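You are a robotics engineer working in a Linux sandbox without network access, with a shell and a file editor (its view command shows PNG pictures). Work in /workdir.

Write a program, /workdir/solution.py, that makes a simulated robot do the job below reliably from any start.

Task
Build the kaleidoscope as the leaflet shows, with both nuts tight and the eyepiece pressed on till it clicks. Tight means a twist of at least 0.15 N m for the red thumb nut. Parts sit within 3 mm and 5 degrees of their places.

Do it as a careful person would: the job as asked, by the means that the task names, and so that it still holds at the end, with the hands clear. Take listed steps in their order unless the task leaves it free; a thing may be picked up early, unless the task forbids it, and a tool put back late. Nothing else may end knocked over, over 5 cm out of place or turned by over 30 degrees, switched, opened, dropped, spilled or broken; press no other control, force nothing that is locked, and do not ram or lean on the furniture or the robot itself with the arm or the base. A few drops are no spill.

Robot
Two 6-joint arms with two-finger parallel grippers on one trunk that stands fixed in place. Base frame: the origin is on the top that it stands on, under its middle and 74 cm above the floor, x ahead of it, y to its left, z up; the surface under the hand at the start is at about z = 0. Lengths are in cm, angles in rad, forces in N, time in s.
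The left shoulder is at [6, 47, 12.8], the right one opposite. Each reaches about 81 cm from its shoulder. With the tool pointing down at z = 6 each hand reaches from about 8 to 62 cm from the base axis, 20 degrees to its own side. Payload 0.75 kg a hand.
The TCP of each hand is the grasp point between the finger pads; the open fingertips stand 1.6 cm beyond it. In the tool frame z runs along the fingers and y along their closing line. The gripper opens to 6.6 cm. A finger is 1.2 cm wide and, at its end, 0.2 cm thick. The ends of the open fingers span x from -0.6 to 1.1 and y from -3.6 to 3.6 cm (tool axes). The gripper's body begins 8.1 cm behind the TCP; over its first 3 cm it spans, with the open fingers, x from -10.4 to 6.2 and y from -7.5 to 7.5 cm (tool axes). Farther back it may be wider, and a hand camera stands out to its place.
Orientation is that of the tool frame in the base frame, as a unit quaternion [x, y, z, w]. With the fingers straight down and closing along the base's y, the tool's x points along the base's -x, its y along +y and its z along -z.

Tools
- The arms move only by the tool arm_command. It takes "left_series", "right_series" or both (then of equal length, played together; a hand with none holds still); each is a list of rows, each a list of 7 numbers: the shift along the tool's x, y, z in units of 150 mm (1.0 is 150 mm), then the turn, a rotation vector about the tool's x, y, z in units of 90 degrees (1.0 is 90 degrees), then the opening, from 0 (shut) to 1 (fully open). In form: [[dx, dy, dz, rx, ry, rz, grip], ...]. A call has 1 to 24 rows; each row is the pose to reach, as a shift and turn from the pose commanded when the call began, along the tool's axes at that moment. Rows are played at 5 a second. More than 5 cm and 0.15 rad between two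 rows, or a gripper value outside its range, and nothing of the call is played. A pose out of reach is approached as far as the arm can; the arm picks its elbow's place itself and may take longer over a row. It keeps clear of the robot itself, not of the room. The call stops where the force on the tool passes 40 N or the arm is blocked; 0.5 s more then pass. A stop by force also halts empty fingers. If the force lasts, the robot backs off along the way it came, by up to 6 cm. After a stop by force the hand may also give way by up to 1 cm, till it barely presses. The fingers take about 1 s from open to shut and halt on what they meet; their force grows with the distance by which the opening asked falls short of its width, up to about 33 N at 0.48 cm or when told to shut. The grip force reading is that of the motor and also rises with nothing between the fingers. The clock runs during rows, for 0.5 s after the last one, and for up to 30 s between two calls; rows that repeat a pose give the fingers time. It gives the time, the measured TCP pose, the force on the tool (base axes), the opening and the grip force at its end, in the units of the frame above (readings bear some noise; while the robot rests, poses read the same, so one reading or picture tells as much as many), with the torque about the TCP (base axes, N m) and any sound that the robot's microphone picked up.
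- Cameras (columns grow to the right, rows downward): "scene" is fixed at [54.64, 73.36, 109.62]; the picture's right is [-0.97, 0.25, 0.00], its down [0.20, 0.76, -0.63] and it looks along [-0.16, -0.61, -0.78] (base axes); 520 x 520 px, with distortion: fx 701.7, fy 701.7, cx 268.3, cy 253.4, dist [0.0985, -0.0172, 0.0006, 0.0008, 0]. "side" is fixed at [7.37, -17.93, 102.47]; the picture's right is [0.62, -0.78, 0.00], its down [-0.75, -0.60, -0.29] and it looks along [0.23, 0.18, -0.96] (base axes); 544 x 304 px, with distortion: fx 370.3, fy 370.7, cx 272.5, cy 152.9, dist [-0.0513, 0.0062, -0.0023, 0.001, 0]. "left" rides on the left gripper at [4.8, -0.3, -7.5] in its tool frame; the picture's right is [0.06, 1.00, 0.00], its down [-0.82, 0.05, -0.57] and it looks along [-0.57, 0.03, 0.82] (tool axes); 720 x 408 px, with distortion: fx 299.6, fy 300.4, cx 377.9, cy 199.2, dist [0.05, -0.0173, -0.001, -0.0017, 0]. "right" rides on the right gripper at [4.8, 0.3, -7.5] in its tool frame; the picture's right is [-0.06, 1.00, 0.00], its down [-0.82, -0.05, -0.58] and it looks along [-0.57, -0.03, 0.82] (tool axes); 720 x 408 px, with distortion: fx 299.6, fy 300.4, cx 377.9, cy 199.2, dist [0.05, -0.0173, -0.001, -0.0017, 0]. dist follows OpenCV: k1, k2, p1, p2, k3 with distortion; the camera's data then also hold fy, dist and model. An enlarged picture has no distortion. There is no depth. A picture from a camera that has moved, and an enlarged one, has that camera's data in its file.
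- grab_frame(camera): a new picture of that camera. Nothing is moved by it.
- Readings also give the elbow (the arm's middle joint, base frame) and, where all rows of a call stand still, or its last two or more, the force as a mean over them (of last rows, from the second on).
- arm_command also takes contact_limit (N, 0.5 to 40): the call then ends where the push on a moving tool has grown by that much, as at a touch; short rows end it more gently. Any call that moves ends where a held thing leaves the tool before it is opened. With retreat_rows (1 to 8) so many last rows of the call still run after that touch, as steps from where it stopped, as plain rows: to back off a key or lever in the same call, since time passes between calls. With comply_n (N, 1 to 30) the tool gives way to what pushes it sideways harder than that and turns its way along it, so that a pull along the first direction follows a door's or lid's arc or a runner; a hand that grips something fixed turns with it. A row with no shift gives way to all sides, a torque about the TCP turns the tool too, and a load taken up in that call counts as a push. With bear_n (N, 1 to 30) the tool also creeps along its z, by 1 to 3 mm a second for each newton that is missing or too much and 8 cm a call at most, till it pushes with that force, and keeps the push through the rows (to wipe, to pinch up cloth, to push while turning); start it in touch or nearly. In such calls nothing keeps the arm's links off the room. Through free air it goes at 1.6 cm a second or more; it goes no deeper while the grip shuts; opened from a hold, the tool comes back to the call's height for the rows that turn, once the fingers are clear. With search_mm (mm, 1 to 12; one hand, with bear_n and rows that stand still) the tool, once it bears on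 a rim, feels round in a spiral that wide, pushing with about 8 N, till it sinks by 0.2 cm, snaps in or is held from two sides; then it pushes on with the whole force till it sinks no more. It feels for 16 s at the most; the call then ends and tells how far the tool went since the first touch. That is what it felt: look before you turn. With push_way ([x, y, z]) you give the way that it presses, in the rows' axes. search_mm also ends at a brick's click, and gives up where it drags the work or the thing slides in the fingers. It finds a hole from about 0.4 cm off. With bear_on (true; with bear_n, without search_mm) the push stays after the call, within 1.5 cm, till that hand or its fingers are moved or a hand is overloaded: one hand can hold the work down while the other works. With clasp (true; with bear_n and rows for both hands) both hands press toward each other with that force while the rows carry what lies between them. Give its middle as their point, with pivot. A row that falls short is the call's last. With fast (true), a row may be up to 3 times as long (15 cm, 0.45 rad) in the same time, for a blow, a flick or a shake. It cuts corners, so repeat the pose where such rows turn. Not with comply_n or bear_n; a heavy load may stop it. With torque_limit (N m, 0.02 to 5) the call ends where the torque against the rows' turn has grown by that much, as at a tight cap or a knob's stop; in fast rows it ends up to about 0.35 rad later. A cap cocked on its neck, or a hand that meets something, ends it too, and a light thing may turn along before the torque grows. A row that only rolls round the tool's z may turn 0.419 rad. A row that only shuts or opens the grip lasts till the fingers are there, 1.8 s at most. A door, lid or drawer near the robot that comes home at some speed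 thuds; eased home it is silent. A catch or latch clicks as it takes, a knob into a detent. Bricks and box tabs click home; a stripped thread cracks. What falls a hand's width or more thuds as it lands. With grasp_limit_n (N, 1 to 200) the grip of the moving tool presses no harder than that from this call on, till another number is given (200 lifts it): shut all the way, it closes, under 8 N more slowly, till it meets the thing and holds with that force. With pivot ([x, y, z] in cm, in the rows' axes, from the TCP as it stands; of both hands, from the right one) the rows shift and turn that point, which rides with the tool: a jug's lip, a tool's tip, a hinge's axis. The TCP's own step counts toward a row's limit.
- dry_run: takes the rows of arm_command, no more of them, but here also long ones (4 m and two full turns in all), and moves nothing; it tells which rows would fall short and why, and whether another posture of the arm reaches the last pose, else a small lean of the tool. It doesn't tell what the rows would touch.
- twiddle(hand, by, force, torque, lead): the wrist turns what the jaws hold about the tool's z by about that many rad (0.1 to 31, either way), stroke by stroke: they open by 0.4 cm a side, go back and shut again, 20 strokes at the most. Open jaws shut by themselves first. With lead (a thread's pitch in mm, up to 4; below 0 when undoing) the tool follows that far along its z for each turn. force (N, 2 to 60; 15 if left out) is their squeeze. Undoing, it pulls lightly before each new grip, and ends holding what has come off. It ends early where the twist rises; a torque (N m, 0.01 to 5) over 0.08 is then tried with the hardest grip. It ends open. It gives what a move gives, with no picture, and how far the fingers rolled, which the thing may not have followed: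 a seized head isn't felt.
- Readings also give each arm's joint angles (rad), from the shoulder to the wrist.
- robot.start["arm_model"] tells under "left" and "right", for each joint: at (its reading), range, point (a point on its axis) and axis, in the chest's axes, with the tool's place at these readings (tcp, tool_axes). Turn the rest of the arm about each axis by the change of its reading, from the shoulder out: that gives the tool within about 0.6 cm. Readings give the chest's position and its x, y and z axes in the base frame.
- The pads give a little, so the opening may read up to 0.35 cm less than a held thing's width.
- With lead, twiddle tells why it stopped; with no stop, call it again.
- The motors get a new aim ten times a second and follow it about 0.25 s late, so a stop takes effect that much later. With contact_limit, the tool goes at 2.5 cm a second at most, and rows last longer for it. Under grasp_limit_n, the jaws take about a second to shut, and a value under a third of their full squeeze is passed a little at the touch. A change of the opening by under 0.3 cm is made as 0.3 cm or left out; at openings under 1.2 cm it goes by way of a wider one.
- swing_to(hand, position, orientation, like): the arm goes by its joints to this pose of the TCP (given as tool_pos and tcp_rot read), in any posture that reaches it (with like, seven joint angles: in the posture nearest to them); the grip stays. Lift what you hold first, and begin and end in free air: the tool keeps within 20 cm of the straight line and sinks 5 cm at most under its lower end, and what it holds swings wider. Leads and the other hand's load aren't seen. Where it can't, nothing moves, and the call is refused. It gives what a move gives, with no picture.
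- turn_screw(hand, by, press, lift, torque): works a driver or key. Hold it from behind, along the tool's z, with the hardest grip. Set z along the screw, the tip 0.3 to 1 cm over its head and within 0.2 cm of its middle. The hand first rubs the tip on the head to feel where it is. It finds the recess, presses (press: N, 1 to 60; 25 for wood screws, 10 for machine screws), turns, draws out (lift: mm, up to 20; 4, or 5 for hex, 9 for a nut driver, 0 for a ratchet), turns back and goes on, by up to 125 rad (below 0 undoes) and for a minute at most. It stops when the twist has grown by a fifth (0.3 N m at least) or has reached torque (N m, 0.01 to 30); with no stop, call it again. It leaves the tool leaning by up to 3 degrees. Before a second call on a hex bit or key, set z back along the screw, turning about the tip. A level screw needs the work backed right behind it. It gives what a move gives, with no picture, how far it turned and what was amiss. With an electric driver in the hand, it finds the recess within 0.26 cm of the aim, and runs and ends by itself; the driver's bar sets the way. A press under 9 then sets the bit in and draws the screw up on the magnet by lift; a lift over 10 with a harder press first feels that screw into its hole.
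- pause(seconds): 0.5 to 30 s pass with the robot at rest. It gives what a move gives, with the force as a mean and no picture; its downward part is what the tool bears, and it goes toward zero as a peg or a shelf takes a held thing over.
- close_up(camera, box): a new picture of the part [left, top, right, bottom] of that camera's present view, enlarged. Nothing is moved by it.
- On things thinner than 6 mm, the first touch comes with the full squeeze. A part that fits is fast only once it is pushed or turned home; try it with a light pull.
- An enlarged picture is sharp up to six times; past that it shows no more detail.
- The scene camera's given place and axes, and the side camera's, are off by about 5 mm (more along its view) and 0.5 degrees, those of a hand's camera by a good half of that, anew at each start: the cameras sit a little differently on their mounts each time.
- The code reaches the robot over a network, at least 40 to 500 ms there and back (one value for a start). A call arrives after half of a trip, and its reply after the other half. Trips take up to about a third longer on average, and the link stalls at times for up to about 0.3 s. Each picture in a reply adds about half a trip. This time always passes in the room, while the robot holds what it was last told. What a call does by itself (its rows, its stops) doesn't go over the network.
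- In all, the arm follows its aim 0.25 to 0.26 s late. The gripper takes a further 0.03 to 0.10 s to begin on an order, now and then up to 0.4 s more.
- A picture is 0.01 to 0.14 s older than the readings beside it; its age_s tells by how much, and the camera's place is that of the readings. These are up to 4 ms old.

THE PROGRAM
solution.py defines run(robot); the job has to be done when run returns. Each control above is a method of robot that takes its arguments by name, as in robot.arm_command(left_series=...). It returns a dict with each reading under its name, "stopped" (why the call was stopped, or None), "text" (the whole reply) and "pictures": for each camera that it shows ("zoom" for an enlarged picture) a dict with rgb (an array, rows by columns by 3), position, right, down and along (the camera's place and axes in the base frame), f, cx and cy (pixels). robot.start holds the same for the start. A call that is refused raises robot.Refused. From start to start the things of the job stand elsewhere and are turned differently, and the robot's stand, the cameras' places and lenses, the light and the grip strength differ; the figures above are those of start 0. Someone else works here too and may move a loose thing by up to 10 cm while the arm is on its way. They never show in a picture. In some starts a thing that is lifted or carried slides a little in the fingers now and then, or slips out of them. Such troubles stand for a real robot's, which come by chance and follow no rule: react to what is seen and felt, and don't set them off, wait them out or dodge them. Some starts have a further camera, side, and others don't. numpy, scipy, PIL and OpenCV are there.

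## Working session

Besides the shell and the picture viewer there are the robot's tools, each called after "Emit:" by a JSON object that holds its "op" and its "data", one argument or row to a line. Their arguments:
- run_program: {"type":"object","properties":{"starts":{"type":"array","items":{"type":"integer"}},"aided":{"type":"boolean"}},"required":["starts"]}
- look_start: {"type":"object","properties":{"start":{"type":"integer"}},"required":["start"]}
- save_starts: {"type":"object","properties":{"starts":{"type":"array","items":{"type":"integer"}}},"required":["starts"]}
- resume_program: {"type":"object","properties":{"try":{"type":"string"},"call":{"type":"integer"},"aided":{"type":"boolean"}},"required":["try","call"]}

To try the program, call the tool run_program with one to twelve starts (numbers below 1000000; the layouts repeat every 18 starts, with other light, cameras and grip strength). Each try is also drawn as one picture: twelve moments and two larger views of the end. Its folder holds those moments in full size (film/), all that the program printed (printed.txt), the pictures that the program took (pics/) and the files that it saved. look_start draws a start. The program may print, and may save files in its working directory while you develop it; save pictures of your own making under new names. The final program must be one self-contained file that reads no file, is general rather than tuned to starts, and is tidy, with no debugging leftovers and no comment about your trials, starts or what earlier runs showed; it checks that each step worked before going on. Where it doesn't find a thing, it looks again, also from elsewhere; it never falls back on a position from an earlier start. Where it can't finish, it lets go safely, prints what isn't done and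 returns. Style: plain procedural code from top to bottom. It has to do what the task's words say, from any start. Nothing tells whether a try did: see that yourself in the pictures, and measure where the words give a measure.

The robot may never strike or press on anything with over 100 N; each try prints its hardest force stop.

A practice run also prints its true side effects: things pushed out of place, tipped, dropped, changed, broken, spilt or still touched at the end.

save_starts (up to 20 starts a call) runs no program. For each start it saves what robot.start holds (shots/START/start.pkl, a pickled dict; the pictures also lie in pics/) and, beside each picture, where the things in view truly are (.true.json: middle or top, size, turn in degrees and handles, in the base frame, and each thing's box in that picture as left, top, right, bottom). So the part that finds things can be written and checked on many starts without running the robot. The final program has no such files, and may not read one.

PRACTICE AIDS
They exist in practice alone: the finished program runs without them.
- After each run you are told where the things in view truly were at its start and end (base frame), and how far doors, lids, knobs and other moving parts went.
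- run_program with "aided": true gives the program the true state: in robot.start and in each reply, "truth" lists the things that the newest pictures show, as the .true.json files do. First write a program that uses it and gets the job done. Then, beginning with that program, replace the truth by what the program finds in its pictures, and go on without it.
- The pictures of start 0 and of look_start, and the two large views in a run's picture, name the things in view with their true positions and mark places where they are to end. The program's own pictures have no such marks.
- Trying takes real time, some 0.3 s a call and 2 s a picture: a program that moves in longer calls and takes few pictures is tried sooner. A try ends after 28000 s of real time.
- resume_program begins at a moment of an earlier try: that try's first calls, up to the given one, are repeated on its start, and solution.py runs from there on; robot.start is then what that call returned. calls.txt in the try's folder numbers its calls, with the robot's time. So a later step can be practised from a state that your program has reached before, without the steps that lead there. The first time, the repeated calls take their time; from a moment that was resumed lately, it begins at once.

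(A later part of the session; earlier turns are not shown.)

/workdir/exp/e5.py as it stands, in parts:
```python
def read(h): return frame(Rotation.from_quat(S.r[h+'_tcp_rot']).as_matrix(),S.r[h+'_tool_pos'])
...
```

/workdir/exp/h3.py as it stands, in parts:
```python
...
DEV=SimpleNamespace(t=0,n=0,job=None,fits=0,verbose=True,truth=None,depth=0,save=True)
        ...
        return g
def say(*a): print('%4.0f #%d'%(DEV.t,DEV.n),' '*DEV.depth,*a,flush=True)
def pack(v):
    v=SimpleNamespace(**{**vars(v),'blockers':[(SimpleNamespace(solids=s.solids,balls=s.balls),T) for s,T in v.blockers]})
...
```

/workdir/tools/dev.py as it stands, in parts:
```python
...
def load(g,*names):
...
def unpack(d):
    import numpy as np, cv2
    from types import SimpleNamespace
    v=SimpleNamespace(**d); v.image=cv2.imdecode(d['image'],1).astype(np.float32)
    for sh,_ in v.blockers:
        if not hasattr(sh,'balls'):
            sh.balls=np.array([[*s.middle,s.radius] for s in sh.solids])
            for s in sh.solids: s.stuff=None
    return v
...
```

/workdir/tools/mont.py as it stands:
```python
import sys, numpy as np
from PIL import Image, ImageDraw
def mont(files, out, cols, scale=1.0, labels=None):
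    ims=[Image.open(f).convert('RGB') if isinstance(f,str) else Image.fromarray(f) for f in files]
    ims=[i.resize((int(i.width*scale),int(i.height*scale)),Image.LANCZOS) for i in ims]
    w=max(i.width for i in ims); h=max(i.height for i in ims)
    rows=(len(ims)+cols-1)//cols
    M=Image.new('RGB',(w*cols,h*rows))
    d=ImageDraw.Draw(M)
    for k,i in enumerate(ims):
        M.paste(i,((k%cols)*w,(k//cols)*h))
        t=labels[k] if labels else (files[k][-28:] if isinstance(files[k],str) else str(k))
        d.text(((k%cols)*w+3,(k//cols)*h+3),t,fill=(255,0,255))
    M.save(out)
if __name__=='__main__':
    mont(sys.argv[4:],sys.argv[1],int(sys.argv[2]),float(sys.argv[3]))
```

Emit:
{"op": "run_program", "data": {
  "starts": [0,1,2,3,4,5,6,7,8,9,13,16],
  "aided": true
}}

```text
start 0: the program ran to its end; ended at 417 s after 214 calls; force stops 0; side effects: none; picture: runs/019_start0/film.png
truly, at the start (base frame, cm): kaleidoscope foot middle [34.0, -7.3, 6.8], turned -75.0 degrees; round mirror middle [27.9, 18.6, 2.0], turned 133.0 degrees; black spacer middle [29.2, 28.2, 0.9], turned -79.0 degrees; blue glass wheel middle [38.8, 16.0, 2.0], turned -91.0 degrees; orange glass wheel middle [22.5, -27.9, 2.0], turned -57.0 degrees; wooden arm middle [46.9, -16.1, 1.7], turned -91.0 degrees; brass tube middle [53.7, -29.3, 6.4], turned -91.0 degrees; mirror prism middle [47.6, 4.9, 6.9], turned -91.0 degrees; red thumb nut middle [21.6, 26.3, 1.2], turned 90.0 degrees; red thumb nut middle [41.0, -21.6, 1.9], turned -37.0 degrees; black eyepiece middle [47.9, 15.4, 2.2], turned 178.0 degrees; kaleidoscope board middle [47.5, -3.1, 1.6], turned -91.0 degrees; blue glass block middle [35.8, 37.7, 1.1], turned -100.0 degrees; blue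 glass block middle [27.5, 37.8, 1.1], turned 75.0 degrees; kaleidoscope leaflet middle [62.2, -3.3, 14.3], turned -91.0 degrees; white glass block middle [44.8, 38.3, 1.1], turned -105.0 degrees
truly, at the end (base frame, cm): kaleidoscope foot middle [34.0, -7.3, 6.8], turned -75.0 degrees; round mirror middle [27.9, 18.6, 2.0], turned 133.0 degrees; black spacer middle [29.2, 28.2, 0.9], turned -79.0 degrees; blue glass wheel middle [38.8, 16.0, 2.0], turned -91.0 degrees; orange glass wheel middle [22.5, -27.9, 2.0], turned -57.0 degrees; wooden arm middle [46.9, -16.1, 1.7], turned -91.0 degrees; brass tube middle [53.7, -29.3, 6.4], turned -91.0 degrees; mirror prism middle [47.6, 4.9, 6.9], turned -91.0 degrees; red thumb nut middle [21.6, 26.3, 1.2], turned 90.0 degrees; red thumb nut middle [41.0, -21.6, 1.9], turned -37.0 degrees; black eyepiece middle [47.9, 15.4, 2.2], turned 178.0 degrees; blue glass block middle [27.5, 37.8, 1.1], turned 75.0 degrees; blue glass block middle [35.8, 37.7, 1.1], turned -100.0 degrees; white glass block middle [44.8, 38.3, 1.1], turned -105.0 degrees; green glass block middle [27.2, 49.3, 1.1], turned -15.0 degrees; blue glass block middle [35.6, 48.5, 1.1], turned -30.0 degrees
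   4 #3   fit_mount left -> 0.8903922913615618 cpu 0.1
   9 #6   fit_mount right -> 0.8980961538667056 cpu 0.1
   9 #7   find_fixture 1 foot -> True cpu 0.7
   9 #7   find_fixture 1 board -> True cpu 1.1
   9 #7  find_station -> True cpu 2.0
  73 #33  calibrate_arms -> True cpu 4.0
 130 #60  look_round d1 12
 130 #60  find_fixture 10 board -> True cpu 4.3
 130 #60  board [ 0.    0.   -0.    0.15 -0.15  0.  ] errors [ 0.16  0.04 -0.73  0.25  0.86  1.06] [ 0.39 -0.07 -1.05 -1.55  0.62 -2.54]
 130 #60  orange wheel rank 0 7
 154 #70  blue wheel rank 0 8
 172 #79  arm rank 0 8
 196 #90  tube rank 0 5
 219 #101  axle nut rank 0 8
 240 #111  post nut rank 0 8
 280 #132  eyepiece rank 0 7
 318 #153  prism rank 0 6
 339 #163  spacer rank 0 8
 382 #184  mirror rank 0 6
 414 #214  done ['stopped', 'text', '4.34 times; it has an f, cx and cy of its own', 'truth', 'pictures']

start 1: the program ran to its end; ended at 403 s after 204 calls; force stops 0; side effects: none; picture: runs/019_start1/film.png
truly, at the start (base frame, cm): kaleidoscope foot middle [36.0, -4.0, 6.8], turned -90.0 degrees; round mirror middle [21.7, -5.4, 1.7], turned -34.0 degrees; black spacer middle [29.2, 23.1, 1.9], turned -153.0 degrees; blue glass wheel middle [38.5, 15.0, 2.0], turned -90.0 degrees; orange glass wheel middle [30.0, -23.0, 2.0], turned -90.0 degrees; wooden arm middle [34.5, -32.9, 1.7], turned 4.0 degrees; brass tube middle [47.2, -24.0, 6.4], turned 94.0 degrees; mirror prism middle [47.5, 4.0, 6.9], turned -90.0 degrees; red thumb nut middle [20.3, -12.9, 1.2], turned -88.0 degrees; red thumb nut middle [21.3, 16.7, 1.2], turned 104.0 degrees; black eyepiece middle [48.2, 15.7, 2.2], turned 165.0 degrees; blue glass block middle [35.8, 32.7, 1.1], turned -100.0 degrees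; blue glass block middle [27.5, 32.8, 1.1], turned 75.0 degrees; kaleidoscope board middle [47.5, -4.0, 1.6], turned -90.0 degrees; white glass block middle [44.8, 33.3, 1.1], turned -105.0 degrees; kaleidoscope leaflet middle [62.2, -4.0, 14.3], turned -90.0 degrees
truly, at the end (base frame, cm): kaleidoscope foot middle [36.0, -4.0, 6.8], turned -90.0 degrees; round mirror middle [21.7, -5.4, 1.7], turned -34.0 degrees; black spacer middle [29.2, 23.1, 1.9], turned -153.0 degrees; blue glass wheel middle [38.5, 15.0, 2.0], turned -90.0 degrees; orange glass wheel middle [30.0, -23.0, 2.0], turned -90.0 degrees; wooden arm middle [34.5, -32.9, 1.7], turned 4.0 degrees; brass tube middle [47.2, -24.0, 6.4], turned 94.0 degrees; mirror prism middle [47.5, 4.0, 6.9], turned -90.0 degrees; red thumb nut middle [20.3, -12.9, 1.2], turned -88.0 degrees; red thumb nut middle [21.3, 16.7, 1.2], turned 104.0 degrees; black eyepiece middle [48.2, 15.7, 2.2], turned 165.0 degrees; blue glass block middle [27.5, 32.8, 1.1], turned 75.0 degrees; blue glass block middle [35.8, 32.7, 1.1], turned -100.0 degrees; white glass block middle [44.8, 33.3, 1.1], turned -105.0 degrees; blue glass block middle [35.6, 43.5, 1.1], turned -30.0 degrees; green glass block middle [27.2, 44.3, 1.1], turned -15.0 degrees
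   5 #3   fit_mount left -> 0.890499080905419 cpu 0.1
  10 #6   fit_mount right -> 0.902437344767758 cpu 0.1
  10 #7   find_fixture 1 foot -> True cpu 0.6
  10 #7   find_fixture 1 board -> True cpu 1.1
  10 #7  find_station -> True cpu 1.9
  72 #31  calibrate_arms -> True cpu 4.0
 125 #57  look_round d1 12
 125 #57  find_fixture 10 board -> True cpu 3.7
 125 #57  board [ 0.    0.    0.    0.07 -0.2   0.  ] errors [-0.12 -0.39 -0.54  0.5  -0.22  1.1 ] [-0.89  0.06 -0.78  2.2   0.92 -1.3 ]
 125 #57  orange wheel rank 0 6
 150 #68  blue wheel rank 0 8
 172 #79  arm rank 0 8
 191 #89  tube rank 0 6
 217 #100  axle nut rank 0 8
 238 #111  post nut rank 0 8
 282 #132  eyepiece rank 0 8
 321 #153  prism rank 0 6
 343 #163  spacer rank 0 8
 361 #172  mirror rank 0 7
 399 #204  done ['stopped', 'text', '5.32 times; it has an f, cx and cy of its own', 'truth', 'pictures']

start 2: the program ran to its end; ended at 388 s after 218 calls; force stops 0; side effects: none; picture: runs/019_start2/film.png
truly, at the start (base frame, cm): kaleidoscope foot middle [35.8, -3.7, 6.8], turned -91.0 degrees; round mirror middle [21.3, 14.3, 1.5], turned -12.0 degrees; black spacer middle [29.7, 16.2, 1.9], turned 111.0 degrees; blue glass wheel middle [42.2, 14.6, 2.0], turned -164.0 degrees; orange glass wheel middle [26.2, -30.3, 2.0], turned -104.0 degrees; wooden arm middle [46.6, -16.9, 1.7], turned -91.0 degrees; brass tube middle [37.7, -24.7, 6.4], turned 108.0 degrees; mirror prism middle [47.4, 4.1, 6.9], turned -91.0 degrees; red thumb nut middle [29.1, 10.2, 1.9], turned -127.0 degrees; red thumb nut middle [19.8, 9.0, 1.2], turned 88.0 degrees; black eyepiece middle [23.0, 22.8, 2.2], turned 98.0 degrees; kaleidoscope board middle [47.3, -3.9, 1.6], turned -91.0 degrees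; blue glass block middle [35.8, 32.7, 1.1], turned -100.0 degrees; kaleidoscope leaflet middle [62.0, -4.1, 14.3], turned -91.0 degrees; blue glass block middle [27.5, 32.8, 1.1], turned 75.0 degrees; white glass block middle [44.8, 33.3, 1.1], turned -105.0 degrees
truly, at the end (base frame, cm): kaleidoscope foot middle [35.8, -3.7, 6.8], turned -91.0 degrees; round mirror middle [21.3, 14.3, 1.5], turned -12.0 degrees; black spacer middle [29.7, 16.2, 1.9], turned 111.0 degrees; blue glass wheel middle [42.2, 14.6, 2.0], turned -164.0 degrees; orange glass wheel middle [26.2, -30.3, 2.0], turned -104.0 degrees; wooden arm middle [46.6, -16.9, 1.7], turned -91.0 degrees; brass tube middle [37.7, -24.7, 6.4], turned 108.0 degrees; mirror prism middle [47.4, 4.1, 6.9], turned -91.0 degrees; red thumb nut middle [29.1, 10.2, 1.9], turned -127.0 degrees; red thumb nut middle [19.8, 9.0, 1.2], turned 88.0 degrees; black eyepiece middle [23.0, 22.8, 2.2], turned 98.0 degrees; blue glass block middle [27.5, 32.8, 1.1], turned 75.0 degrees; blue glass block middle [35.8, 32.7, 1.1], turned -100.0 degrees; white glass block middle [44.8, 33.3, 1.1], turned -105.0 degrees; green glass block middle [27.2, 44.3, 1.1], turned -15.0 degrees; blue glass block middle [35.6, 43.5, 1.1], turned -30.0 degrees
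   4 #3   fit_mount left -> 0.8838571013607718 cpu 0.1
   9 #6   fit_mount right -> 0.9025646821431387 cpu 0.1
   9 #7   find_fixture 1 foot -> True cpu 0.8
   9 #7   find_fixture 1 board -> True cpu 1.1
   9 #7  find_station -> True cpu 2.1
  68 #33  calibrate_arms -> True cpu 3.8
 122 #60  look_round d1 12
 122 #60  find_fixture 10 board -> True cpu 3.6
 122 #60  board [ 0.    0.    0.    0.   -0.07  0.  ] errors [-0.65 -0.1  -0.98  1.35 -0.27  0.77] [-0.8   0.09 -1.    1.64  1.5  -1.55]
 122 #60  orange wheel rank 0 6
 137 #68  blue wheel rank 0 6
 160 #80  arm rank 0 8
 185 #92  tube rank 0 5
 205 #103  axle nut rank 0 8
 224 #114  post nut rank 0 8
 262 #135  eyepiece rank 0 8
 300 #156  prism rank 0 7
 318 #166  spacer rank 0 8
 351 #186  mirror rank 0 6
 386 #218  done ['stopped', 'text', '3.57 times; it has an f, cx and cy of its own', 'truth', 'pictures']

start 3: the program ran to its end; ended at 385 s after 204 calls; force stops 0; side effects: none; picture: runs/019_start3/film.png
truly, at the start (base frame, cm): kaleidoscope foot middle [36.0, -9.6, 6.8], turned -90.0 degrees; round mirror middle [23.6, 19.4, 2.0], turned -46.0 degrees; black spacer middle [25.2, 13.8, 1.9], turned -113.0 degrees; blue glass wheel middle [38.6, 9.4, 2.0], turned -90.0 degrees; orange glass wheel middle [29.9, -28.6, 2.0], turned -90.0 degrees; wooden arm middle [47.1, -18.3, 1.7], turned 92.0 degrees; brass tube middle [36.2, -39.4, 6.4], turned 27.0 degrees; mirror prism middle [47.5, -1.7, 6.9], turned -90.0 degrees; red thumb nut middle [27.1, 8.0, 1.9], turned -136.0 degrees; red thumb nut middle [44.5, -34.2, 1.9], turned -148.0 degrees; black eyepiece middle [31.6, 19.1, 2.2], turned 170.0 degrees; kaleidoscope board middle [47.5, -9.7, 1.6], turned -90.0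 degrees; blue glass block middle [35.8, 27.7, 1.1], turned -100.0 degrees; blue glass block middle [27.5, 27.8, 1.1], turned 75.0 degrees; white glass block middle [44.8, 28.3, 1.1], turned -105.0 degrees; kaleidoscope leaflet middle [62.2, -9.8, 14.3], turned -90.0 degrees
truly, at the end (base frame, cm): kaleidoscope foot middle [36.0, -9.6, 6.8], turned -90.0 degrees; round mirror middle [23.6, 19.4, 2.0], turned -46.0 degrees; black spacer middle [25.2, 13.8, 1.9], turned -113.0 degrees; blue glass wheel middle [38.6, 9.4, 2.0], turned -90.0 degrees; orange glass wheel middle [29.9, -28.6, 2.0], turned -90.0 degrees; wooden arm middle [47.1, -18.3, 1.7], turned 92.0 degrees; brass tube middle [36.2, -39.4, 6.4], turned 27.0 degrees; mirror prism middle [47.5, -1.7, 6.9], turned -90.0 degrees; red thumb nut middle [27.1, 8.0, 1.9], turned -136.0 degrees; red thumb nut middle [44.5, -34.2, 1.9], turned -148.0 degrees; black eyepiece middle [31.6, 19.1, 2.2], turned 170.0 degrees; blue glass block middle [27.5, 27.8, 1.1], turned 75.0 degrees; blue glass block middle [35.8, 27.7, 1.1], turned -100.0 degrees; white glass block middle [44.8, 28.3, 1.1], turned -105.0 degrees; green glass block middle [27.2, 39.3, 1.1], turned -15.0 degrees; blue glass block middle [35.6, 38.5, 1.1], turned -30.0 degrees
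   5 #3   fit_mount left -> 0.8741883152133207 cpu 0.1
  10 #6   fit_mount right -> 0.8987184676741351 cpu 0.1
  10 #7   find_fixture 1 foot -> True cpu 0.7
  10 #7   find_fixture 1 board -> True cpu 1.0
  10 #7  find_station -> True cpu 2.0
  70 #33  calibrate_arms -> True cpu 4.0
 121 #59  look_round d1 12
 121 #59  find_fixture 10 board -> True cpu 3.7
 121 #59  board [-0.    0.    0.01  0.14 -0.11  0.  ] errors [-0.35  0.05 -1.08  0.36 -0.1   4.94] [-0.2   0.05 -0.47 -1.04  1.05  6.75]
 121 #59  orange wheel rank 0 5
 145 #70  blue wheel rank 0 8
 168 #81  arm rank 0 7
 189 #92  tube rank 0 6
 212 #102  axle nut rank 0 8
 230 #112  post nut rank 0 8
 274 #133  eyepiece rank 0 8
 308 #153  prism rank 0 6
 327 #163  spacer rank 0 8
 346 #172  mirror rank 0 4
 382 #204  done ['stopped', 'text', '4.22 times; it has an f, cx and cy of its own', 'truth', 'pictures']

start 4: the program ran to its end; ended at 401 s after 218 calls; force stops 0; side effects: none; picture: runs/019_start4/film.png
truly, at the start (base frame, cm): kaleidoscope foot middle [36.0, 1.0, 6.8], turned -90.0 degrees; round mirror middle [27.5, 16.0, 2.0], turned -90.0 degrees; black spacer middle [24.8, 28.7, 1.9], turned 86.0 degrees; blue glass wheel middle [38.5, 20.0, 2.0], turned -90.0 degrees; orange glass wheel middle [29.8, -25.7, 2.0], turned 147.0 degrees; wooden arm middle [47.0, -12.0, 1.7], turned -90.0 degrees; brass tube middle [46.9, -2.4, 6.4], turned 84.0 degrees; mirror prism middle [47.5, 9.0, 6.9], turned -90.0 degrees; red thumb nut middle [20.4, -0.8, 1.2], turned -67.0 degrees; red thumb nut middle [21.0, 16.0, 1.2], turned 76.0 degrees; black eyepiece middle [56.4, 29.8, 2.2], turned 81.0 degrees; kaleidoscope board middle [47.5, 1.0, 1.6], turned -90.0 degrees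; kaleidoscope leaflet middle [62.2, 1.0, 14.3], turned -90.0 degrees; blue glass block middle [27.5, 37.8, 1.1], turned 75.0 degrees; blue glass block middle [35.8, 37.7, 1.1], turned -100.0 degrees; white glass block middle [44.8, 38.3, 1.1], turned -105.0 degrees
truly, at the end (base frame, cm): kaleidoscope foot middle [36.0, 1.0, 6.8], turned -90.0 degrees; round mirror middle [27.5, 16.0, 2.0], turned -90.0 degrees; black spacer middle [24.8, 28.7, 1.9], turned 86.0 degrees; blue glass wheel middle [38.5, 20.0, 2.0], turned -90.0 degrees; orange glass wheel middle [29.8, -25.7, 2.0], turned 147.0 degrees; wooden arm middle [47.0, -12.0, 1.7], turned -90.0 degrees; brass tube middle [46.9, -2.4, 6.4], turned 84.0 degrees; mirror prism middle [47.5, 9.0, 6.9], turned -90.0 degrees; red thumb nut middle [20.4, -0.8, 1.2], turned -67.0 degrees; red thumb nut middle [21.0, 16.0, 1.2], turned 76.0 degrees; black eyepiece middle [56.4, 29.8, 2.2], turned 81.0 degrees; blue glass block middle [27.5, 37.8, 1.1], turned 75.0 degrees; blue glass block middle [35.8, 37.7, 1.1], turned -100.0 degrees; white glass block middle [44.8, 38.3, 1.1], turned -105.0 degrees; blue glass block middle [35.6, 48.5, 1.1], turned -30.0 degrees; green glass block middle [27.2, 49.3, 1.1], turned -15.0 degrees
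   4 #3   fit_mount left -> 0.8854715077150735 cpu 0.1
   9 #6   fit_mount right -> 0.8977381356678312 cpu 0.1
   9 #7   find_fixture 1 foot -> True cpu 0.8
   9 #7   find_fixture 1 board -> True cpu 0.9
   9 #7  find_station -> True cpu 1.9
  70 #33  calibrate_arms -> True cpu 3.8
 119 #59  look_round d1 12
 119 #59  find_fixture 10 board -> True cpu 3.3
 119 #59  board [-0.    0.    0.    0.02 -0.33  0.  ] errors [-0.52 -0.06 -0.53  0.41 -1.41  2.03] [ 0.81 -0.46  0.1  -5.48  0.56 -0.63]
 119 #59  orange wheel rank 0 6
 141 #69  blue wheel rank 0 7
 160 #80  arm rank 0 8
 183 #91  tube rank 0 7
 204 #101  axle nut rank 0 8
 226 #112  post nut rank 0 8
 266 #133  eyepiece rank 0 6
 302 #153  prism rank 0 7
 319 #163  spacer rank 0 7
 358 #184  mirror rank 0 5
 398 #218  done ['stopped', 'text', '5.97 times; it has an f, cx and cy of its own', 'truth', 'pictures']

start 5: the program ran to its end; ended at 412 s after 215 calls; force stops 0; side effects: none; picture: runs/019_start5/film.png
truly, at the start (base frame, cm): kaleidoscope foot middle [31.0, 1.0, 6.8], turned -90.0 degrees; round mirror middle [27.8, 29.4, 2.0], turned 91.0 degrees; black spacer middle [16.4, 11.9, 0.9], turned 131.0 degrees; blue glass wheel middle [39.1, 25.3, 2.0], turned 176.0 degrees; orange glass wheel middle [18.4, -20.3, 2.0], turned -153.0 degrees; wooden arm middle [42.0, -12.0, 1.7], turned -90.0 degrees; brass tube middle [32.2, -41.0, 2.0], turned 167.0 degrees; mirror prism middle [42.5, 9.0, 6.9], turned -90.0 degrees; red thumb nut middle [40.9, 1.4, 1.9], turned -166.0 degrees; red thumb nut middle [17.8, 4.2, 1.9], turned 168.0 degrees; black eyepiece middle [21.9, 22.3, 2.2], turned 168.0 degrees; kaleidoscope board middle [42.5, 1.0, 1.6], turned -90.0 degrees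; kaleidoscope leaflet middle [57.2, 1.0, 14.3], turned -90.0 degrees; blue glass block middle [30.8, 37.7, 1.1], turned -100.0 degrees; white glass block middle [39.8, 38.3, 1.1], turned -105.0 degrees; blue glass block middle [22.5, 37.8, 1.1], turned 75.0 degrees
truly, at the end (base frame, cm): kaleidoscope foot middle [31.0, 1.0, 6.8], turned -90.0 degrees; round mirror middle [27.8, 29.4, 2.0], turned 91.0 degrees; black spacer middle [16.4, 11.9, 0.9], turned 131.0 degrees; blue glass wheel middle [39.1, 25.3, 2.0], turned 176.0 degrees; orange glass wheel middle [18.4, -20.3, 2.0], turned -153.0 degrees; wooden arm middle [42.0, -12.0, 1.7], turned -90.0 degrees; brass tube middle [32.2, -41.0, 2.0], turned 167.0 degrees; mirror prism middle [42.5, 9.0, 6.9], turned -90.0 degrees; red thumb nut middle [40.9, 1.4, 1.9], turned -166.0 degrees; red thumb nut middle [17.8, 4.2, 1.9], turned 168.0 degrees; black eyepiece middle [21.9, 22.3, 2.2], turned 168.0 degrees; blue glass block middle [22.5, 37.8, 1.1], turned 75.0 degrees; blue glass block middle [30.8, 37.7, 1.1], turned -100.0 degrees; white glass block middle [39.8, 38.3, 1.1], turned -105.0 degrees; green glass block middle [22.2, 49.3, 1.1], turned -15.0 degrees; blue glass block middle [30.6, 48.5, 1.1], turned -30.0 degrees
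   5 #3   fit_mount left -> 0.8795119087056813 cpu 0.1
   9 #6   fit_mount right -> 0.8944349981046755 cpu 0.1
   9 #7   find_fixture 1 foot -> True cpu 0.8
   9 #7   find_fixture 1 board -> True cpu 1.1
   9 #7  find_station -> True cpu 2.0
  74 #33  calibrate_arms -> True cpu 3.8
 126 #59  look_round d1 12
 126 #59  find_fixture 10 board -> True cpu 2.7
 126 #59  board [-0.    0.    0.    0.    0.13  0.  ] errors [ 0.16 -0.41 -1.23 -3.84 -3.09 -0.8 ] [-0.02 -0.11 -0.48 -3.45 -0.35 -4.15]
 126 #59  orange wheel rank 0 6
 147 #69  blue wheel rank 0 7
 162 #78  arm rank 0 8
 186 #89  tube rank 0 3
 208 #99  axle nut rank 0 8
 231 #110  post nut rank 0 8
 266 #130  eyepiece rank 0 8
 302 #150  prism rank 0 3
 324 #160  spacer rank 0 8
 363 #182  mirror rank 2 7
 409 #215  done ['stopped', 'text', '3.92 times; it has an f, cx and cy of its own', 'truth', 'pictures']

start 6: the program ran to its end; ended at 440 s after 221 calls; force stops 0; side effects: none; picture: runs/019_start6/film.png
truly, at the start (base frame, cm): kaleidoscope foot middle [29.7, -4.0, 6.8], turned -90.0 degrees; round mirror middle [35.6, 24.7, 2.0], turned -42.0 degrees; black spacer middle [18.4, 16.4, 1.9], turned 170.0 degrees; blue glass wheel middle [32.2, 15.0, 2.0], turned -90.0 degrees; orange glass wheel middle [21.1, -25.9, 2.0], turned 162.0 degrees; wooden arm middle [40.7, -17.0, 1.7], turned -90.0 degrees; brass tube middle [45.7, -33.5, 6.4], turned 77.0 degrees; mirror prism middle [41.2, 4.0, 6.9], turned -90.0 degrees; red thumb nut middle [32.3, -29.0, 1.9], turned 2.0 degrees; red thumb nut middle [32.7, -17.3, 1.9], turned -54.0 degrees; black eyepiece middle [47.2, 22.6, 2.2], turned -145.0 degrees; kaleidoscope board middle [41.2, -4.0, 1.6], turned -90.0 degrees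; kaleidoscope leaflet middle [55.9, -4.0, 14.3], turned -90.0 degrees; blue glass block middle [30.8, 32.7, 1.1], turned -100.0 degrees; blue glass block middle [22.5, 32.8, 1.1], turned 75.0 degrees; white glass block middle [39.8, 33.3, 1.1], turned -105.0 degrees
truly, at the end (base frame, cm): kaleidoscope foot middle [29.7, -4.0, 6.8], turned -90.0 degrees; round mirror middle [35.6, 24.7, 2.0], turned -42.0 degrees; black spacer middle [18.4, 16.4, 1.9], turned 170.0 degrees; blue glass wheel middle [32.2, 15.0, 2.0], turned -90.0 degrees; orange glass wheel middle [21.1, -25.9, 2.0], turned 162.0 degrees; wooden arm middle [40.7, -17.0, 1.7], turned -90.0 degrees; brass tube middle [45.7, -33.5, 6.4], turned 77.0 degrees; mirror prism middle [41.2, 4.0, 6.9], turned -90.0 degrees; red thumb nut middle [32.3, -29.0, 1.9], turned 2.0 degrees; red thumb nut middle [32.7, -17.3, 1.9], turned -54.0 degrees; black eyepiece middle [47.2, 22.6, 2.2], turned -145.0 degrees; blue glass block middle [22.5, 32.8, 1.1], turned 75.0 degrees; blue glass block middle [30.8, 32.7, 1.1], turned -100.0 degrees; white glass block middle [39.8, 33.3, 1.1], turned -105.0 degrees; green glass block middle [22.2, 44.3, 1.1], turned -15.0 degrees; blue glass block middle [30.6, 43.5, 1.1], turned -30.0 degrees
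   5 #3   fit_mount left -> 0.8873437215848057 cpu 0.1
  10 #6   fit_mount right -> 0.8755513209792204 cpu 0.1
  10 #7   find_fixture 1 foot -> True cpu 0.6
  10 #7   find_fixture 1 board -> True cpu 1.0
  10 #7  find_station -> True cpu 1.9
  76 #34  calibrate_arms -> True cpu 3.7
 139 #62  look_round d1 12
 139 #62  find_fixture 10 board -> True cpu 3.3
 139 #62  board [-0.    0.    0.    0.03 -0.26  0.  ] errors [ 0.08 -0.31 -0.7   0.87  1.57  0.8 ] [ 0.94  0.44 -0.96 -2.61  0.51  0.12]
 139 #62  orange wheel rank 0 7
 162 #73  blue wheel rank 0 7
 187 #85  arm rank 0 8
 210 #96  tube rank 0 6
 231 #106  axle nut rank 0 8
 253 #116  post nut rank 0 8
 294 #138  eyepiece rank 0 8
 334 #157  prism rank 0 7
 354 #167  spacer rank 0 8
 396 #189  mirror rank 0 6
 436 #221  done ['stopped', 'text', '5.96 times; it has an f, cx and cy of its own', 'truth', 'pictures']

start 7: the program ran to its end; ended at 365 s after 206 calls; force stops 0; side effects: none; picture: runs/019_start7/film.png
truly, at the start (base frame, cm): kaleidoscope foot middle [29.9, -5.6, 6.8], turned 116.0 degrees; round mirror middle [48.8, 8.7, 2.0], turned 86.0 degrees; black spacer middle [46.8, 20.6, 1.9], turned -2.0 degrees; blue glass wheel middle [36.9, 13.4, 2.0], turned -5.0 degrees; orange glass wheel middle [31.4, -30.4, 2.0], turned 4.0 degrees; wooden arm middle [46.7, -17.1, 1.7], turned -90.0 degrees; brass tube middle [50.5, -46.3, 2.0], turned 1.0 degrees; mirror prism middle [47.3, 3.9, 6.9], turned -90.0 degrees; red thumb nut middle [37.3, 24.1, 1.9], turned -86.0 degrees; red thumb nut middle [25.3, 10.7, 1.9], turned 116.0 degrees; black eyepiece middle [27.2, 24.9, 2.2], turned 92.0 degrees; kaleidoscope board middle [47.2, -4.1, 1.6], turned -90.0 degrees; blue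 glass block middle [35.8, 32.7, 1.1], turned -100.0 degrees; blue glass block middle [27.5, 32.8, 1.1], turned 75.0 degrees; white glass block middle [44.8, 33.3, 1.1], turned -105.0 degrees; kaleidoscope leaflet middle [61.9, -4.1, 14.3], turned -90.0 degrees
truly, at the end (base frame, cm): kaleidoscope foot middle [29.9, -5.6, 6.8], turned 116.0 degrees; round mirror middle [48.8, 8.7, 2.0], turned 86.0 degrees; black spacer middle [46.8, 20.6, 1.9], turned -2.0 degrees; blue glass wheel middle [36.9, 13.4, 2.0], turned -5.0 degrees; orange glass wheel middle [31.4, -30.4, 2.0], turned 4.0 degrees; wooden arm middle [46.7, -17.1, 1.7], turned -90.0 degrees; brass tube middle [50.5, -46.3, 2.0], turned 1.0 degrees; mirror prism middle [47.3, 3.9, 6.9], turned -90.0 degrees; red thumb nut middle [37.3, 24.1, 1.9], turned -86.0 degrees; red thumb nut middle [25.3, 10.7, 1.9], turned 116.0 degrees; black eyepiece middle [27.2, 24.9, 2.2], turned 92.0 degrees; blue glass block middle [27.5, 32.8, 1.1], turned 75.0 degrees; blue glass block middle [35.8, 32.7, 1.1], turned -100.0 degrees; green glass block middle [27.2, 44.3, 1.1], turned -15.0 degrees; white glass block middle [44.8, 33.3, 1.1], turned -105.0 degrees; blue glass block middle [35.6, 43.5, 1.1], turned -30.0 degrees
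   4 #3   fit_mount left -> 0.8905569868948044 cpu 0.1
   9 #6   fit_mount right -> 0.8996183277305606 cpu 0.1
   9 #7   find_fixture 1 foot -> True cpu 0.7
   9 #7   find_fixture 1 board -> True cpu 0.7
   9 #7  find_station -> True cpu 1.7
  75 #36  calibrate_arms -> True cpu 3.8
 127 #64  look_round d1 12
 127 #64  find_fixture 10 board -> True cpu 3.1
 127 #64  board [ 0.   -0.   -0.01  0.07 -0.12  0.  ] errors [-0.82  0.42 -1.36  1.75 -0.65  2.03] [-0.5  -0.   -0.41 -0.02  1.09 -1.73]
 127 #64  orange wheel rank 0 4
 148 #74  blue wheel rank 0 7
 169 #85  arm rank 0 8
 193 #97  tube rank 0 3
 212 #107  axle nut rank 0 8
 235 #119  post nut rank 0 8
 261 #138  eyepiece rank 0 8
 290 #155  prism rank 0 7
 311 #165  spacer rank 0 8
 326 #174  mirror rank 2 7
 363 #206  done ['stopped', 'text', '5.96 times; it has an f, cx and cy of its own', 'truth', 'pictures']

start 8: the program ran to its end; ended at 431 s after 220 calls; force stops 0; side effects: none; picture: runs/019_start8/film.png
truly, at the start (base frame, cm): kaleidoscope foot middle [36.0, -9.0, 6.8], turned -90.0 degrees; round mirror middle [27.5, -23.3, 2.0], turned 71.0 degrees; black spacer middle [30.2, 21.9, 0.9], turned -85.0 degrees; blue glass wheel middle [38.5, 10.0, 2.0], turned -90.0 degrees; orange glass wheel middle [30.5, -38.7, 2.0], turned 12.0 degrees; wooden arm middle [47.0, -22.0, 1.7], turned -90.0 degrees; brass tube middle [44.5, -51.1, 2.0], turned -165.0 degrees; mirror prism middle [47.5, -1.0, 6.9], turned -90.0 degrees; red thumb nut middle [40.4, 20.8, 1.9], turned 23.0 degrees; red thumb nut middle [38.6, -25.5, 1.9], turned 8.0 degrees; black eyepiece middle [48.0, 16.5, 2.2], turned -90.0 degrees; kaleidoscope board middle [47.5, -9.0, 1.6], turned -90.0 degrees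; blue glass block middle [35.8, 27.7, 1.1], turned -100.0 degrees; blue glass block middle [27.5, 27.8, 1.1], turned 75.0 degrees; white glass block middle [44.8, 28.3, 1.1], turned -105.0 degrees; kaleidoscope leaflet middle [62.2, -9.0, 14.3], turned -90.0 degrees
truly, at the end (base frame, cm): kaleidoscope foot middle [36.0, -9.0, 6.8], turned -90.0 degrees; round mirror middle [27.5, -23.3, 2.0], turned 71.0 degrees; black spacer middle [30.2, 21.9, 0.9], turned -85.0 degrees; blue glass wheel middle [38.5, 10.0, 2.0], turned -90.0 degrees; orange glass wheel middle [30.5, -38.7, 2.0], turned 12.0 degrees; wooden arm middle [47.0, -22.0, 1.7], turned -90.0 degrees; brass tube middle [44.5, -51.1, 2.0], turned -165.0 degrees; mirror prism middle [47.5, -1.0, 6.9], turned -90.0 degrees; red thumb nut middle [40.4, 20.8, 1.9], turned 23.0 degrees; red thumb nut middle [38.6, -25.5, 1.9], turned 8.0 degrees; black eyepiece middle [48.0, 16.5, 2.2], turned -90.0 degrees; blue glass block middle [27.5, 27.8, 1.1], turned 75.0 degrees; blue glass block middle [35.8, 27.7, 1.1], turned -100.0 degrees; white glass block middle [44.8, 28.3, 1.1], turned -105.0 degrees; blue glass block middle [35.6, 38.5, 1.1], turned -30.0 degrees; green glass block middle [27.2, 39.3, 1.1], turned -15.0 degrees
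   5 #3   fit_mount left -> 0.9018859567492744 cpu 0.1
  10 #6   fit_mount right -> 0.8967664244333714 cpu 0.0
  10 #7   find_fixture 1 foot -> True cpu 0.6
  10 #7   find_fixture 1 board -> True cpu 1.0
  10 #7  find_station -> True cpu 1.9
  71 #33  calibrate_arms -> True cpu 4.0
 128 #60  look_round d1 12
 128 #60  find_fixture 10 board -> True cpu 4.1
 128 #60  board [ 0.    0.    0.    0.21 -0.08  0.  ] errors [-0.82 -0.16 -0.53  3.98  2.77  3.49] [-0.56 -0.18 -0.56  2.07  2.18  0.34]
 128 #60  orange wheel rank 0 8
 151 #69  blue wheel rank 0 8
 178 #81  arm rank 0 8
 202 #93  tube rank 0 4
 222 #103  axle nut rank 0 8
 244 #113  post nut rank 0 8
 293 #136  eyepiece rank 0 8
 327 #155  prism rank 0 8
 350 #167  spacer rank 0 8
 387 #187  mirror rank 1 5
 427 #220  done ['stopped', 'text', '5.97 times; it has an f, cx and cy of its own', 'truth', 'pictures']

start 9: the program ran to its end; ended at 460 s after 217 calls; force stops 0; side effects: none; picture: runs/019_start9/film.png
truly, at the start (base frame, cm): kaleidoscope foot middle [31.0, 1.0, 6.8], turned -90.0 degrees; round mirror middle [19.0, 11.7, 2.0], turned -163.0 degrees; black spacer middle [15.3, 27.9, 0.9], turned 90.0 degrees; blue glass wheel middle [34.5, 19.5, 2.0], turned -172.0 degrees; orange glass wheel middle [23.4, -26.9, 2.0], turned -77.0 degrees; wooden arm middle [42.0, -12.0, 1.7], turned -90.0 degrees; brass tube middle [35.0, -21.3, 6.4], turned -59.0 degrees; mirror prism middle [42.5, 9.0, 6.9], turned -90.0 degrees; red thumb nut middle [16.0, 1.7, 1.2], turned 91.0 degrees; red thumb nut middle [16.3, -3.3, 1.2], turned -112.0 degrees; black eyepiece middle [41.1, 30.1, 2.2], turned -147.0 degrees; kaleidoscope board middle [42.5, 1.0, 1.6], turned -90.0 degrees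; kaleidoscope leaflet middle [57.2, 1.0, 14.3], turned -90.0 degrees; blue glass block middle [30.8, 37.7, 1.1], turned -100.0 degrees; white glass block middle [39.8, 38.3, 1.1], turned -105.0 degrees; blue glass block middle [22.5, 37.8, 1.1], turned 75.0 degrees
truly, at the end (base frame, cm): kaleidoscope foot middle [31.0, 1.0, 6.8], turned -90.0 degrees; round mirror middle [19.0, 11.7, 2.0], turned -163.0 degrees; black spacer middle [15.3, 27.9, 0.9], turned 90.0 degrees; blue glass wheel middle [34.5, 19.5, 2.0], turned -172.0 degrees; orange glass wheel middle [23.4, -26.9, 2.0], turned -77.0 degrees; wooden arm middle [42.0, -12.0, 1.7], turned -90.0 degrees; brass tube middle [35.0, -21.3, 6.4], turned -59.0 degrees; mirror prism middle [42.5, 9.0, 6.9], turned -90.0 degrees; red thumb nut middle [16.0, 1.7, 1.2], turned 91.0 degrees; red thumb nut middle [16.3, -3.3, 1.2], turned -112.0 degrees; black eyepiece middle [41.1, 30.1, 2.2], turned -147.0 degrees; blue glass block middle [22.5, 37.8, 1.1], turned 75.0 degrees; blue glass block middle [30.8, 37.7, 1.1], turned -100.0 degrees; white glass block middle [39.8, 38.3, 1.1], turned -105.0 degrees; green glass block middle [22.2, 49.3, 1.1], turned -15.0 degrees; blue glass block middle [30.6, 48.5, 1.1], turned -30.0 degrees
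   5 #3   fit_mount left -> 0.8879438174760828 cpu 0.1
  10 #6   fit_mount right -> 0.8946987838207082 cpu 0.1
  10 #7   find_fixture 1 foot -> True cpu 0.8
  10 #7   find_fixture 1 board -> True cpu 1.1
  10 #7  find_station -> True cpu 2.0
  78 #33  calibrate_arms -> True cpu 3.9
 138 #59  look_round d1 12
 138 #59  find_fixture 10 board -> True cpu 2.9
 138 #59  board [ 0.    0.   -0.    0.02 -0.2  -0.  ] errors [-1.   -0.18 -1.25  3.47 -0.75 -0.34] [-0.93 -0.21 -0.99  2.47 -0.12  0.31]
 138 #59  orange wheel rank 0 2
 162 #69  blue wheel rank 0 8
 185 #80  arm rank 0 8
 204 #90  tube rank 0 7
 228 #101  axle nut rank 0 8
 252 #112  post nut rank 0 8
 299 #133  eyepiece rank 0 7
 341 #153  prism rank 0 8
 362 #163  spacer rank 0 8
 406 #184  mirror rank 1 3
 453 #217  done ['stopped', 'text', '5.96 times; it has an f, cx and cy of its own', 'truth', 'pictures']

start 13: the program ran to its end; ended at 418 s after 215 calls; force stops 0; side effects: none; picture: runs/019_start13/film.png
truly, at the start (base frame, cm): kaleidoscope foot middle [31.0, 1.0, 6.8], turned -90.0 degrees; round mirror middle [42.8, -0.2, 2.0], turned 73.0 degrees; black spacer middle [18.1, 14.2, 1.9], turned 45.0 degrees; blue glass wheel middle [33.5, 20.0, 2.0], turned -90.0 degrees; orange glass wheel middle [25.0, -18.0, 2.0], turned -90.0 degrees; wooden arm middle [42.0, -12.0, 1.7], turned -90.0 degrees; brass tube middle [24.4, -40.2, 2.0], turned -9.0 degrees; mirror prism middle [42.5, 9.0, 6.9], turned -90.0 degrees; red thumb nut middle [19.5, -7.3, 1.9], turned -150.0 degrees; red thumb nut middle [15.4, 8.5, 1.2], turned -89.0 degrees; black eyepiece middle [43.2, 29.5, 2.2], turned -86.0 degrees; kaleidoscope board middle [42.5, 1.0, 1.6], turned -90.0 degrees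; kaleidoscope leaflet middle [57.2, 1.0, 14.3], turned -90.0 degrees; blue glass block middle [30.8, 37.7, 1.1], turned -100.0 degrees; blue glass block middle [22.5, 37.8, 1.1], turned 75.0 degrees; white glass block middle [39.8, 38.3, 1.1], turned -105.0 degrees
truly, at the end (base frame, cm): kaleidoscope foot middle [31.0, 1.0, 6.8], turned -90.0 degrees; round mirror middle [42.8, -0.2, 2.0], turned 73.0 degrees; black spacer middle [18.1, 14.2, 1.9], turned 45.0 degrees; blue glass wheel middle [33.5, 20.0, 2.0], turned -90.0 degrees; orange glass wheel middle [25.0, -18.0, 2.0], turned -90.0 degrees; wooden arm middle [42.0, -12.0, 1.7], turned -90.0 degrees; brass tube middle [24.4, -40.2, 2.0], turned -9.0 degrees; mirror prism middle [42.5, 9.0, 6.9], turned -90.0 degrees; red thumb nut middle [19.5, -7.3, 1.9], turned -150.0 degrees; red thumb nut middle [15.4, 8.5, 1.2], turned -89.0 degrees; black eyepiece middle [43.2, 29.5, 2.2], turned -86.0 degrees; blue glass block middle [22.5, 37.8, 1.1], turned 75.0 degrees; blue glass block middle [30.8, 37.7, 1.1], turned -100.0 degrees; white glass block middle [39.8, 38.3, 1.1], turned -105.0 degrees; blue glass block middle [30.6, 48.5, 1.1], turned -30.0 degrees; green glass block middle [22.2, 49.3, 1.1], turned -15.0 degrees
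   5 #3   fit_mount left -> 0.8931338359058926 cpu 0.1
  10 #6   fit_mount right -> 0.8759651515042886 cpu 0.1
  10 #7   find_fixture 1 foot -> True cpu 0.7
  10 #7   find_fixture 1 board -> True cpu 1.0
  10 #7  find_station -> True cpu 1.9
  69 #33  calibrate_arms -> True cpu 3.7
 128 #60  look_round d1 12
 128 #60  find_fixture 10 board -> True cpu 3.8
 128 #60  board [-0.    0.    0.    0.14 -0.26 -0.  ] errors [-0.57 -0.2  -1.04  3.44  1.04 -1.77] [ 0.36 -0.08 -1.16 -0.52 -0.13  2.08]
 128 #60  orange wheel rank 0 4
 152 #70  blue wheel rank 0 7
 171 #80  arm rank 0 8
 196 #91  tube rank 0 3
 216 #101  axle nut rank 0 8
 242 #113  post nut rank 0 8
 285 #136  eyepiece rank 0 7
 321 #155  prism rank 0 6
 341 #165  spacer rank 0 7
 377 #185  mirror rank 1 8
 413 #215  done ['stopped', 'text', '4.47 times; it has an f, cx and cy of its own', 'truth', 'pictures']

start 16: the program ran to its end; ended at 455 s after 208 calls; force stops 0; side effects: none; picture: runs/019_start16/film.png
truly, at the start (base frame, cm): kaleidoscope foot middle [31.0, -4.0, 6.8], turned -90.0 degrees; round mirror middle [16.9, 18.1, 1.7], turned 171.0 degrees; black spacer middle [43.6, 13.6, 1.9], turned 110.0 degrees; blue glass wheel middle [33.5, 15.0, 2.0], turned -90.0 degrees; orange glass wheel middle [22.4, -28.9, 2.0], turned 88.0 degrees; wooden arm middle [42.0, -17.0, 1.7], turned -90.0 degrees; brass tube middle [42.3, -32.4, 6.4], turned -146.0 degrees; mirror prism middle [42.5, 4.0, 6.9], turned -90.0 degrees; red thumb nut middle [16.4, -14.0, 1.1], turned 15.0 degrees; red thumb nut middle [30.8, -19.4, 1.9], turned 154.0 degrees; black eyepiece middle [47.5, 23.7, 2.2], turned 156.0 degrees; kaleidoscope board middle [42.5, -4.0, 1.6], turned -90.0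 degrees; kaleidoscope leaflet middle [57.2, -4.0, 14.3], turned -90.0 degrees; white glass block middle [39.8, 33.3, 1.1], turned -105.0 degrees; blue glass block middle [30.8, 32.7, 1.1], turned -100.0 degrees; blue glass block middle [22.5, 32.8, 1.1], turned 75.0 degrees
truly, at the end (base frame, cm): kaleidoscope foot middle [31.0, -4.0, 6.8], turned -90.0 degrees; round mirror middle [16.9, 18.1, 1.7], turned 171.0 degrees; black spacer middle [43.6, 13.6, 1.9], turned 110.0 degrees; blue glass wheel middle [33.5, 15.0, 2.0], turned -90.0 degrees; orange glass wheel middle [22.4, -28.9, 2.0], turned 88.0 degrees; wooden arm middle [42.0, -17.0, 1.7], turned -90.0 degrees; brass tube middle [42.3, -32.4, 6.4], turned -146.0 degrees; mirror prism middle [42.5, 4.0, 6.9], turned -90.0 degrees; red thumb nut middle [16.4, -14.0, 1.1], turned 15.0 degrees; red thumb nut middle [30.8, -19.4, 1.9], turned 154.0 degrees; black eyepiece middle [47.5, 23.7, 2.2], turned 156.0 degrees; blue glass block middle [22.5, 32.8, 1.1], turned 75.0 degrees; blue glass block middle [30.8, 32.7, 1.1], turned -100.0 degrees; white glass block middle [39.8, 33.3, 1.1], turned -105.0 degrees; blue glass block middle [30.6, 43.5, 1.1], turned -30.0 degrees; green glass block middle [22.2, 44.3, 1.1], turned -15.0 degrees
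   6 #3   fit_mount left -> 0.8888692682506695 cpu 0.1
  11 #6   fit_mount right -> 0.9018118731460711 cpu 0.1
  11 #7   find_fixture 1 foot -> True cpu 0.7
  11 #7   find_fixture 1 board -> True cpu 1.3
  11 #7  find_station -> True cpu 2.2
  84 #33  calibrate_arms -> True cpu 3.8
 155 #61  look_round d1 12
 155 #61  find_fixture 10 board -> True cpu 3.2
 155 #61  board [ 0.    0.   -0.   -0.05 -0.09  0.  ] errors [ 0.27 -0.16 -0.82 -0.22  1.54 -0.7 ] [-0.03 -0.34 -0.77 -0.52  1.42 -3.06]
 155 #61  orange wheel rank 0 5
 180 #71  blue wheel rank 0 7
 203 #82  arm rank 0 7
 225 #92  tube rank 0 4
 249 #102  axle nut rank 0 8
 277 #114  post nut rank 0 8
 321 #136  eyepiece rank 0 8
 358 #154  prism rank 0 8
 378 #164  spacer rank 0 8
 427 #186  mirror rank 0 3
 449 #208  done ['stopped', 'text', '6.03 times; it has an f, cx and cy of its own', 'truth', 'pictures']
```

```bash
cd /workdir && python3 - <<'E'
s=open('/workdir/exp/h3.py').read()
s=s.replace("def say(*a): print('%4.0f #%d'%(DEV.t,DEV.n),' '*DEV.depth,*a,flush=True)","def say(*a):\n    with open('log.txt','a') as f: print('%4.0f #%d'%(DEV.t,DEV.n),' '*DEV.depth,*a,file=f)")
open('/workdir/exp/h3.py','w').write(s)
s=open('/workdir/tools/dev.py').read()
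s=s.replace("    for sh,_ in v.blockers:","    v.image*=d.get('gain',1)\n    for sh,_ in v.blockers:")
s+='''def closes(k,run='019'):
    for f in sorted(glob.glob('/workdir/runs/%s_start%d/d*_close.pkl'%(run,k))):
        d=pickle.load(open(f,'rb')); d['views']=[unpack(v) for v in d['views']]; d['file']=f.split('/')[-1][:4]; yield d
'''
open('/workdir/tools/dev.py','w').write(s)
E
cat > /tmp/c1.py <<'E'
from dev import *
load(globals(),'00','10','20','25','30','40','45','50','55','60')
ims=[];lab=[]
for k,names in ((9,('post nut','axle nut','mirror','spacer')),(16,('mirror','prism'))):
    for d in closes(k):
        if d['name'] in names and d['real']:
            row=[]
            for v in d['views']:
                im=np.clip(v.image,0,255).astype(np.uint8); h,w=im.shape[:2]; s=min(h,w); im=cv2.resize(im[(h-s)//2:(h+s)//2,(w-s)//2:(w+s)//2],(260,260),interpolation=cv2.INTER_AREA); row.append(im); lab.append('%d %s %s'%(k,d['name'],v.camera))
            while len(row)<6: row.append(np.zeros((260,260,3),np.uint8)); lab.append('')
            ims+=row
mont(ims,'/workdir/view/a.png',6,1,lab)
d=pickle.load(open(glob.glob('/workdir/runs/019_start9/*pair.pkl')[0],'rb')); V=[unpack(v) for v in d['views']]
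for i in range(0,len(V),3):
    w=V[i]
    for z in V[i+1:i+3]:
        a=(np.array([0,0])-z.centre)/z.f*w.f+w.centre; b=(np.array([z.width,z.height])-z.centre)/z.f*w.f+w.centre; a=a.round().astype(int).clip(0); b=b.round().astype(int)
        print(w.camera,z.image.shape,round(z.f/w.f,1),z.image.mean((0,1)),w.image[a[1]:b[1],a[0]:b[0]].mean((0,1)))
E
./py /tmp/c1.py
```

```text
scene (520, 520, 3) 6.1 [110.021 106.436 101.266] [87.183 83.74  78.8  ]
scene (520, 520, 3) 4.5 [120.608 107.682  99.105] [93.074 82.743 75.834]
right (411, 720, 3) 6.0 [153.572 149.269 144.013] [116.427 112.426 107.197]
right (411, 720, 3) 3.5 [126.52  114.841 105.176] [88.173 79.745 72.317]
left (411, 720, 3) 6.1 [124.003 123.356 121.33 ] [101.354 100.726  98.098]
left (411, 720, 3) 3.0 [107.268  96.722  87.813] [105.105  94.687  86.13 ]
side (307, 544, 3) 6.0 [161.555 154.242 146.117] [128.665 121.903 114.115]
side (307, 544, 3) 6.0 [123.926 111.729 104.386] [96.655 86.816 80.412]
```

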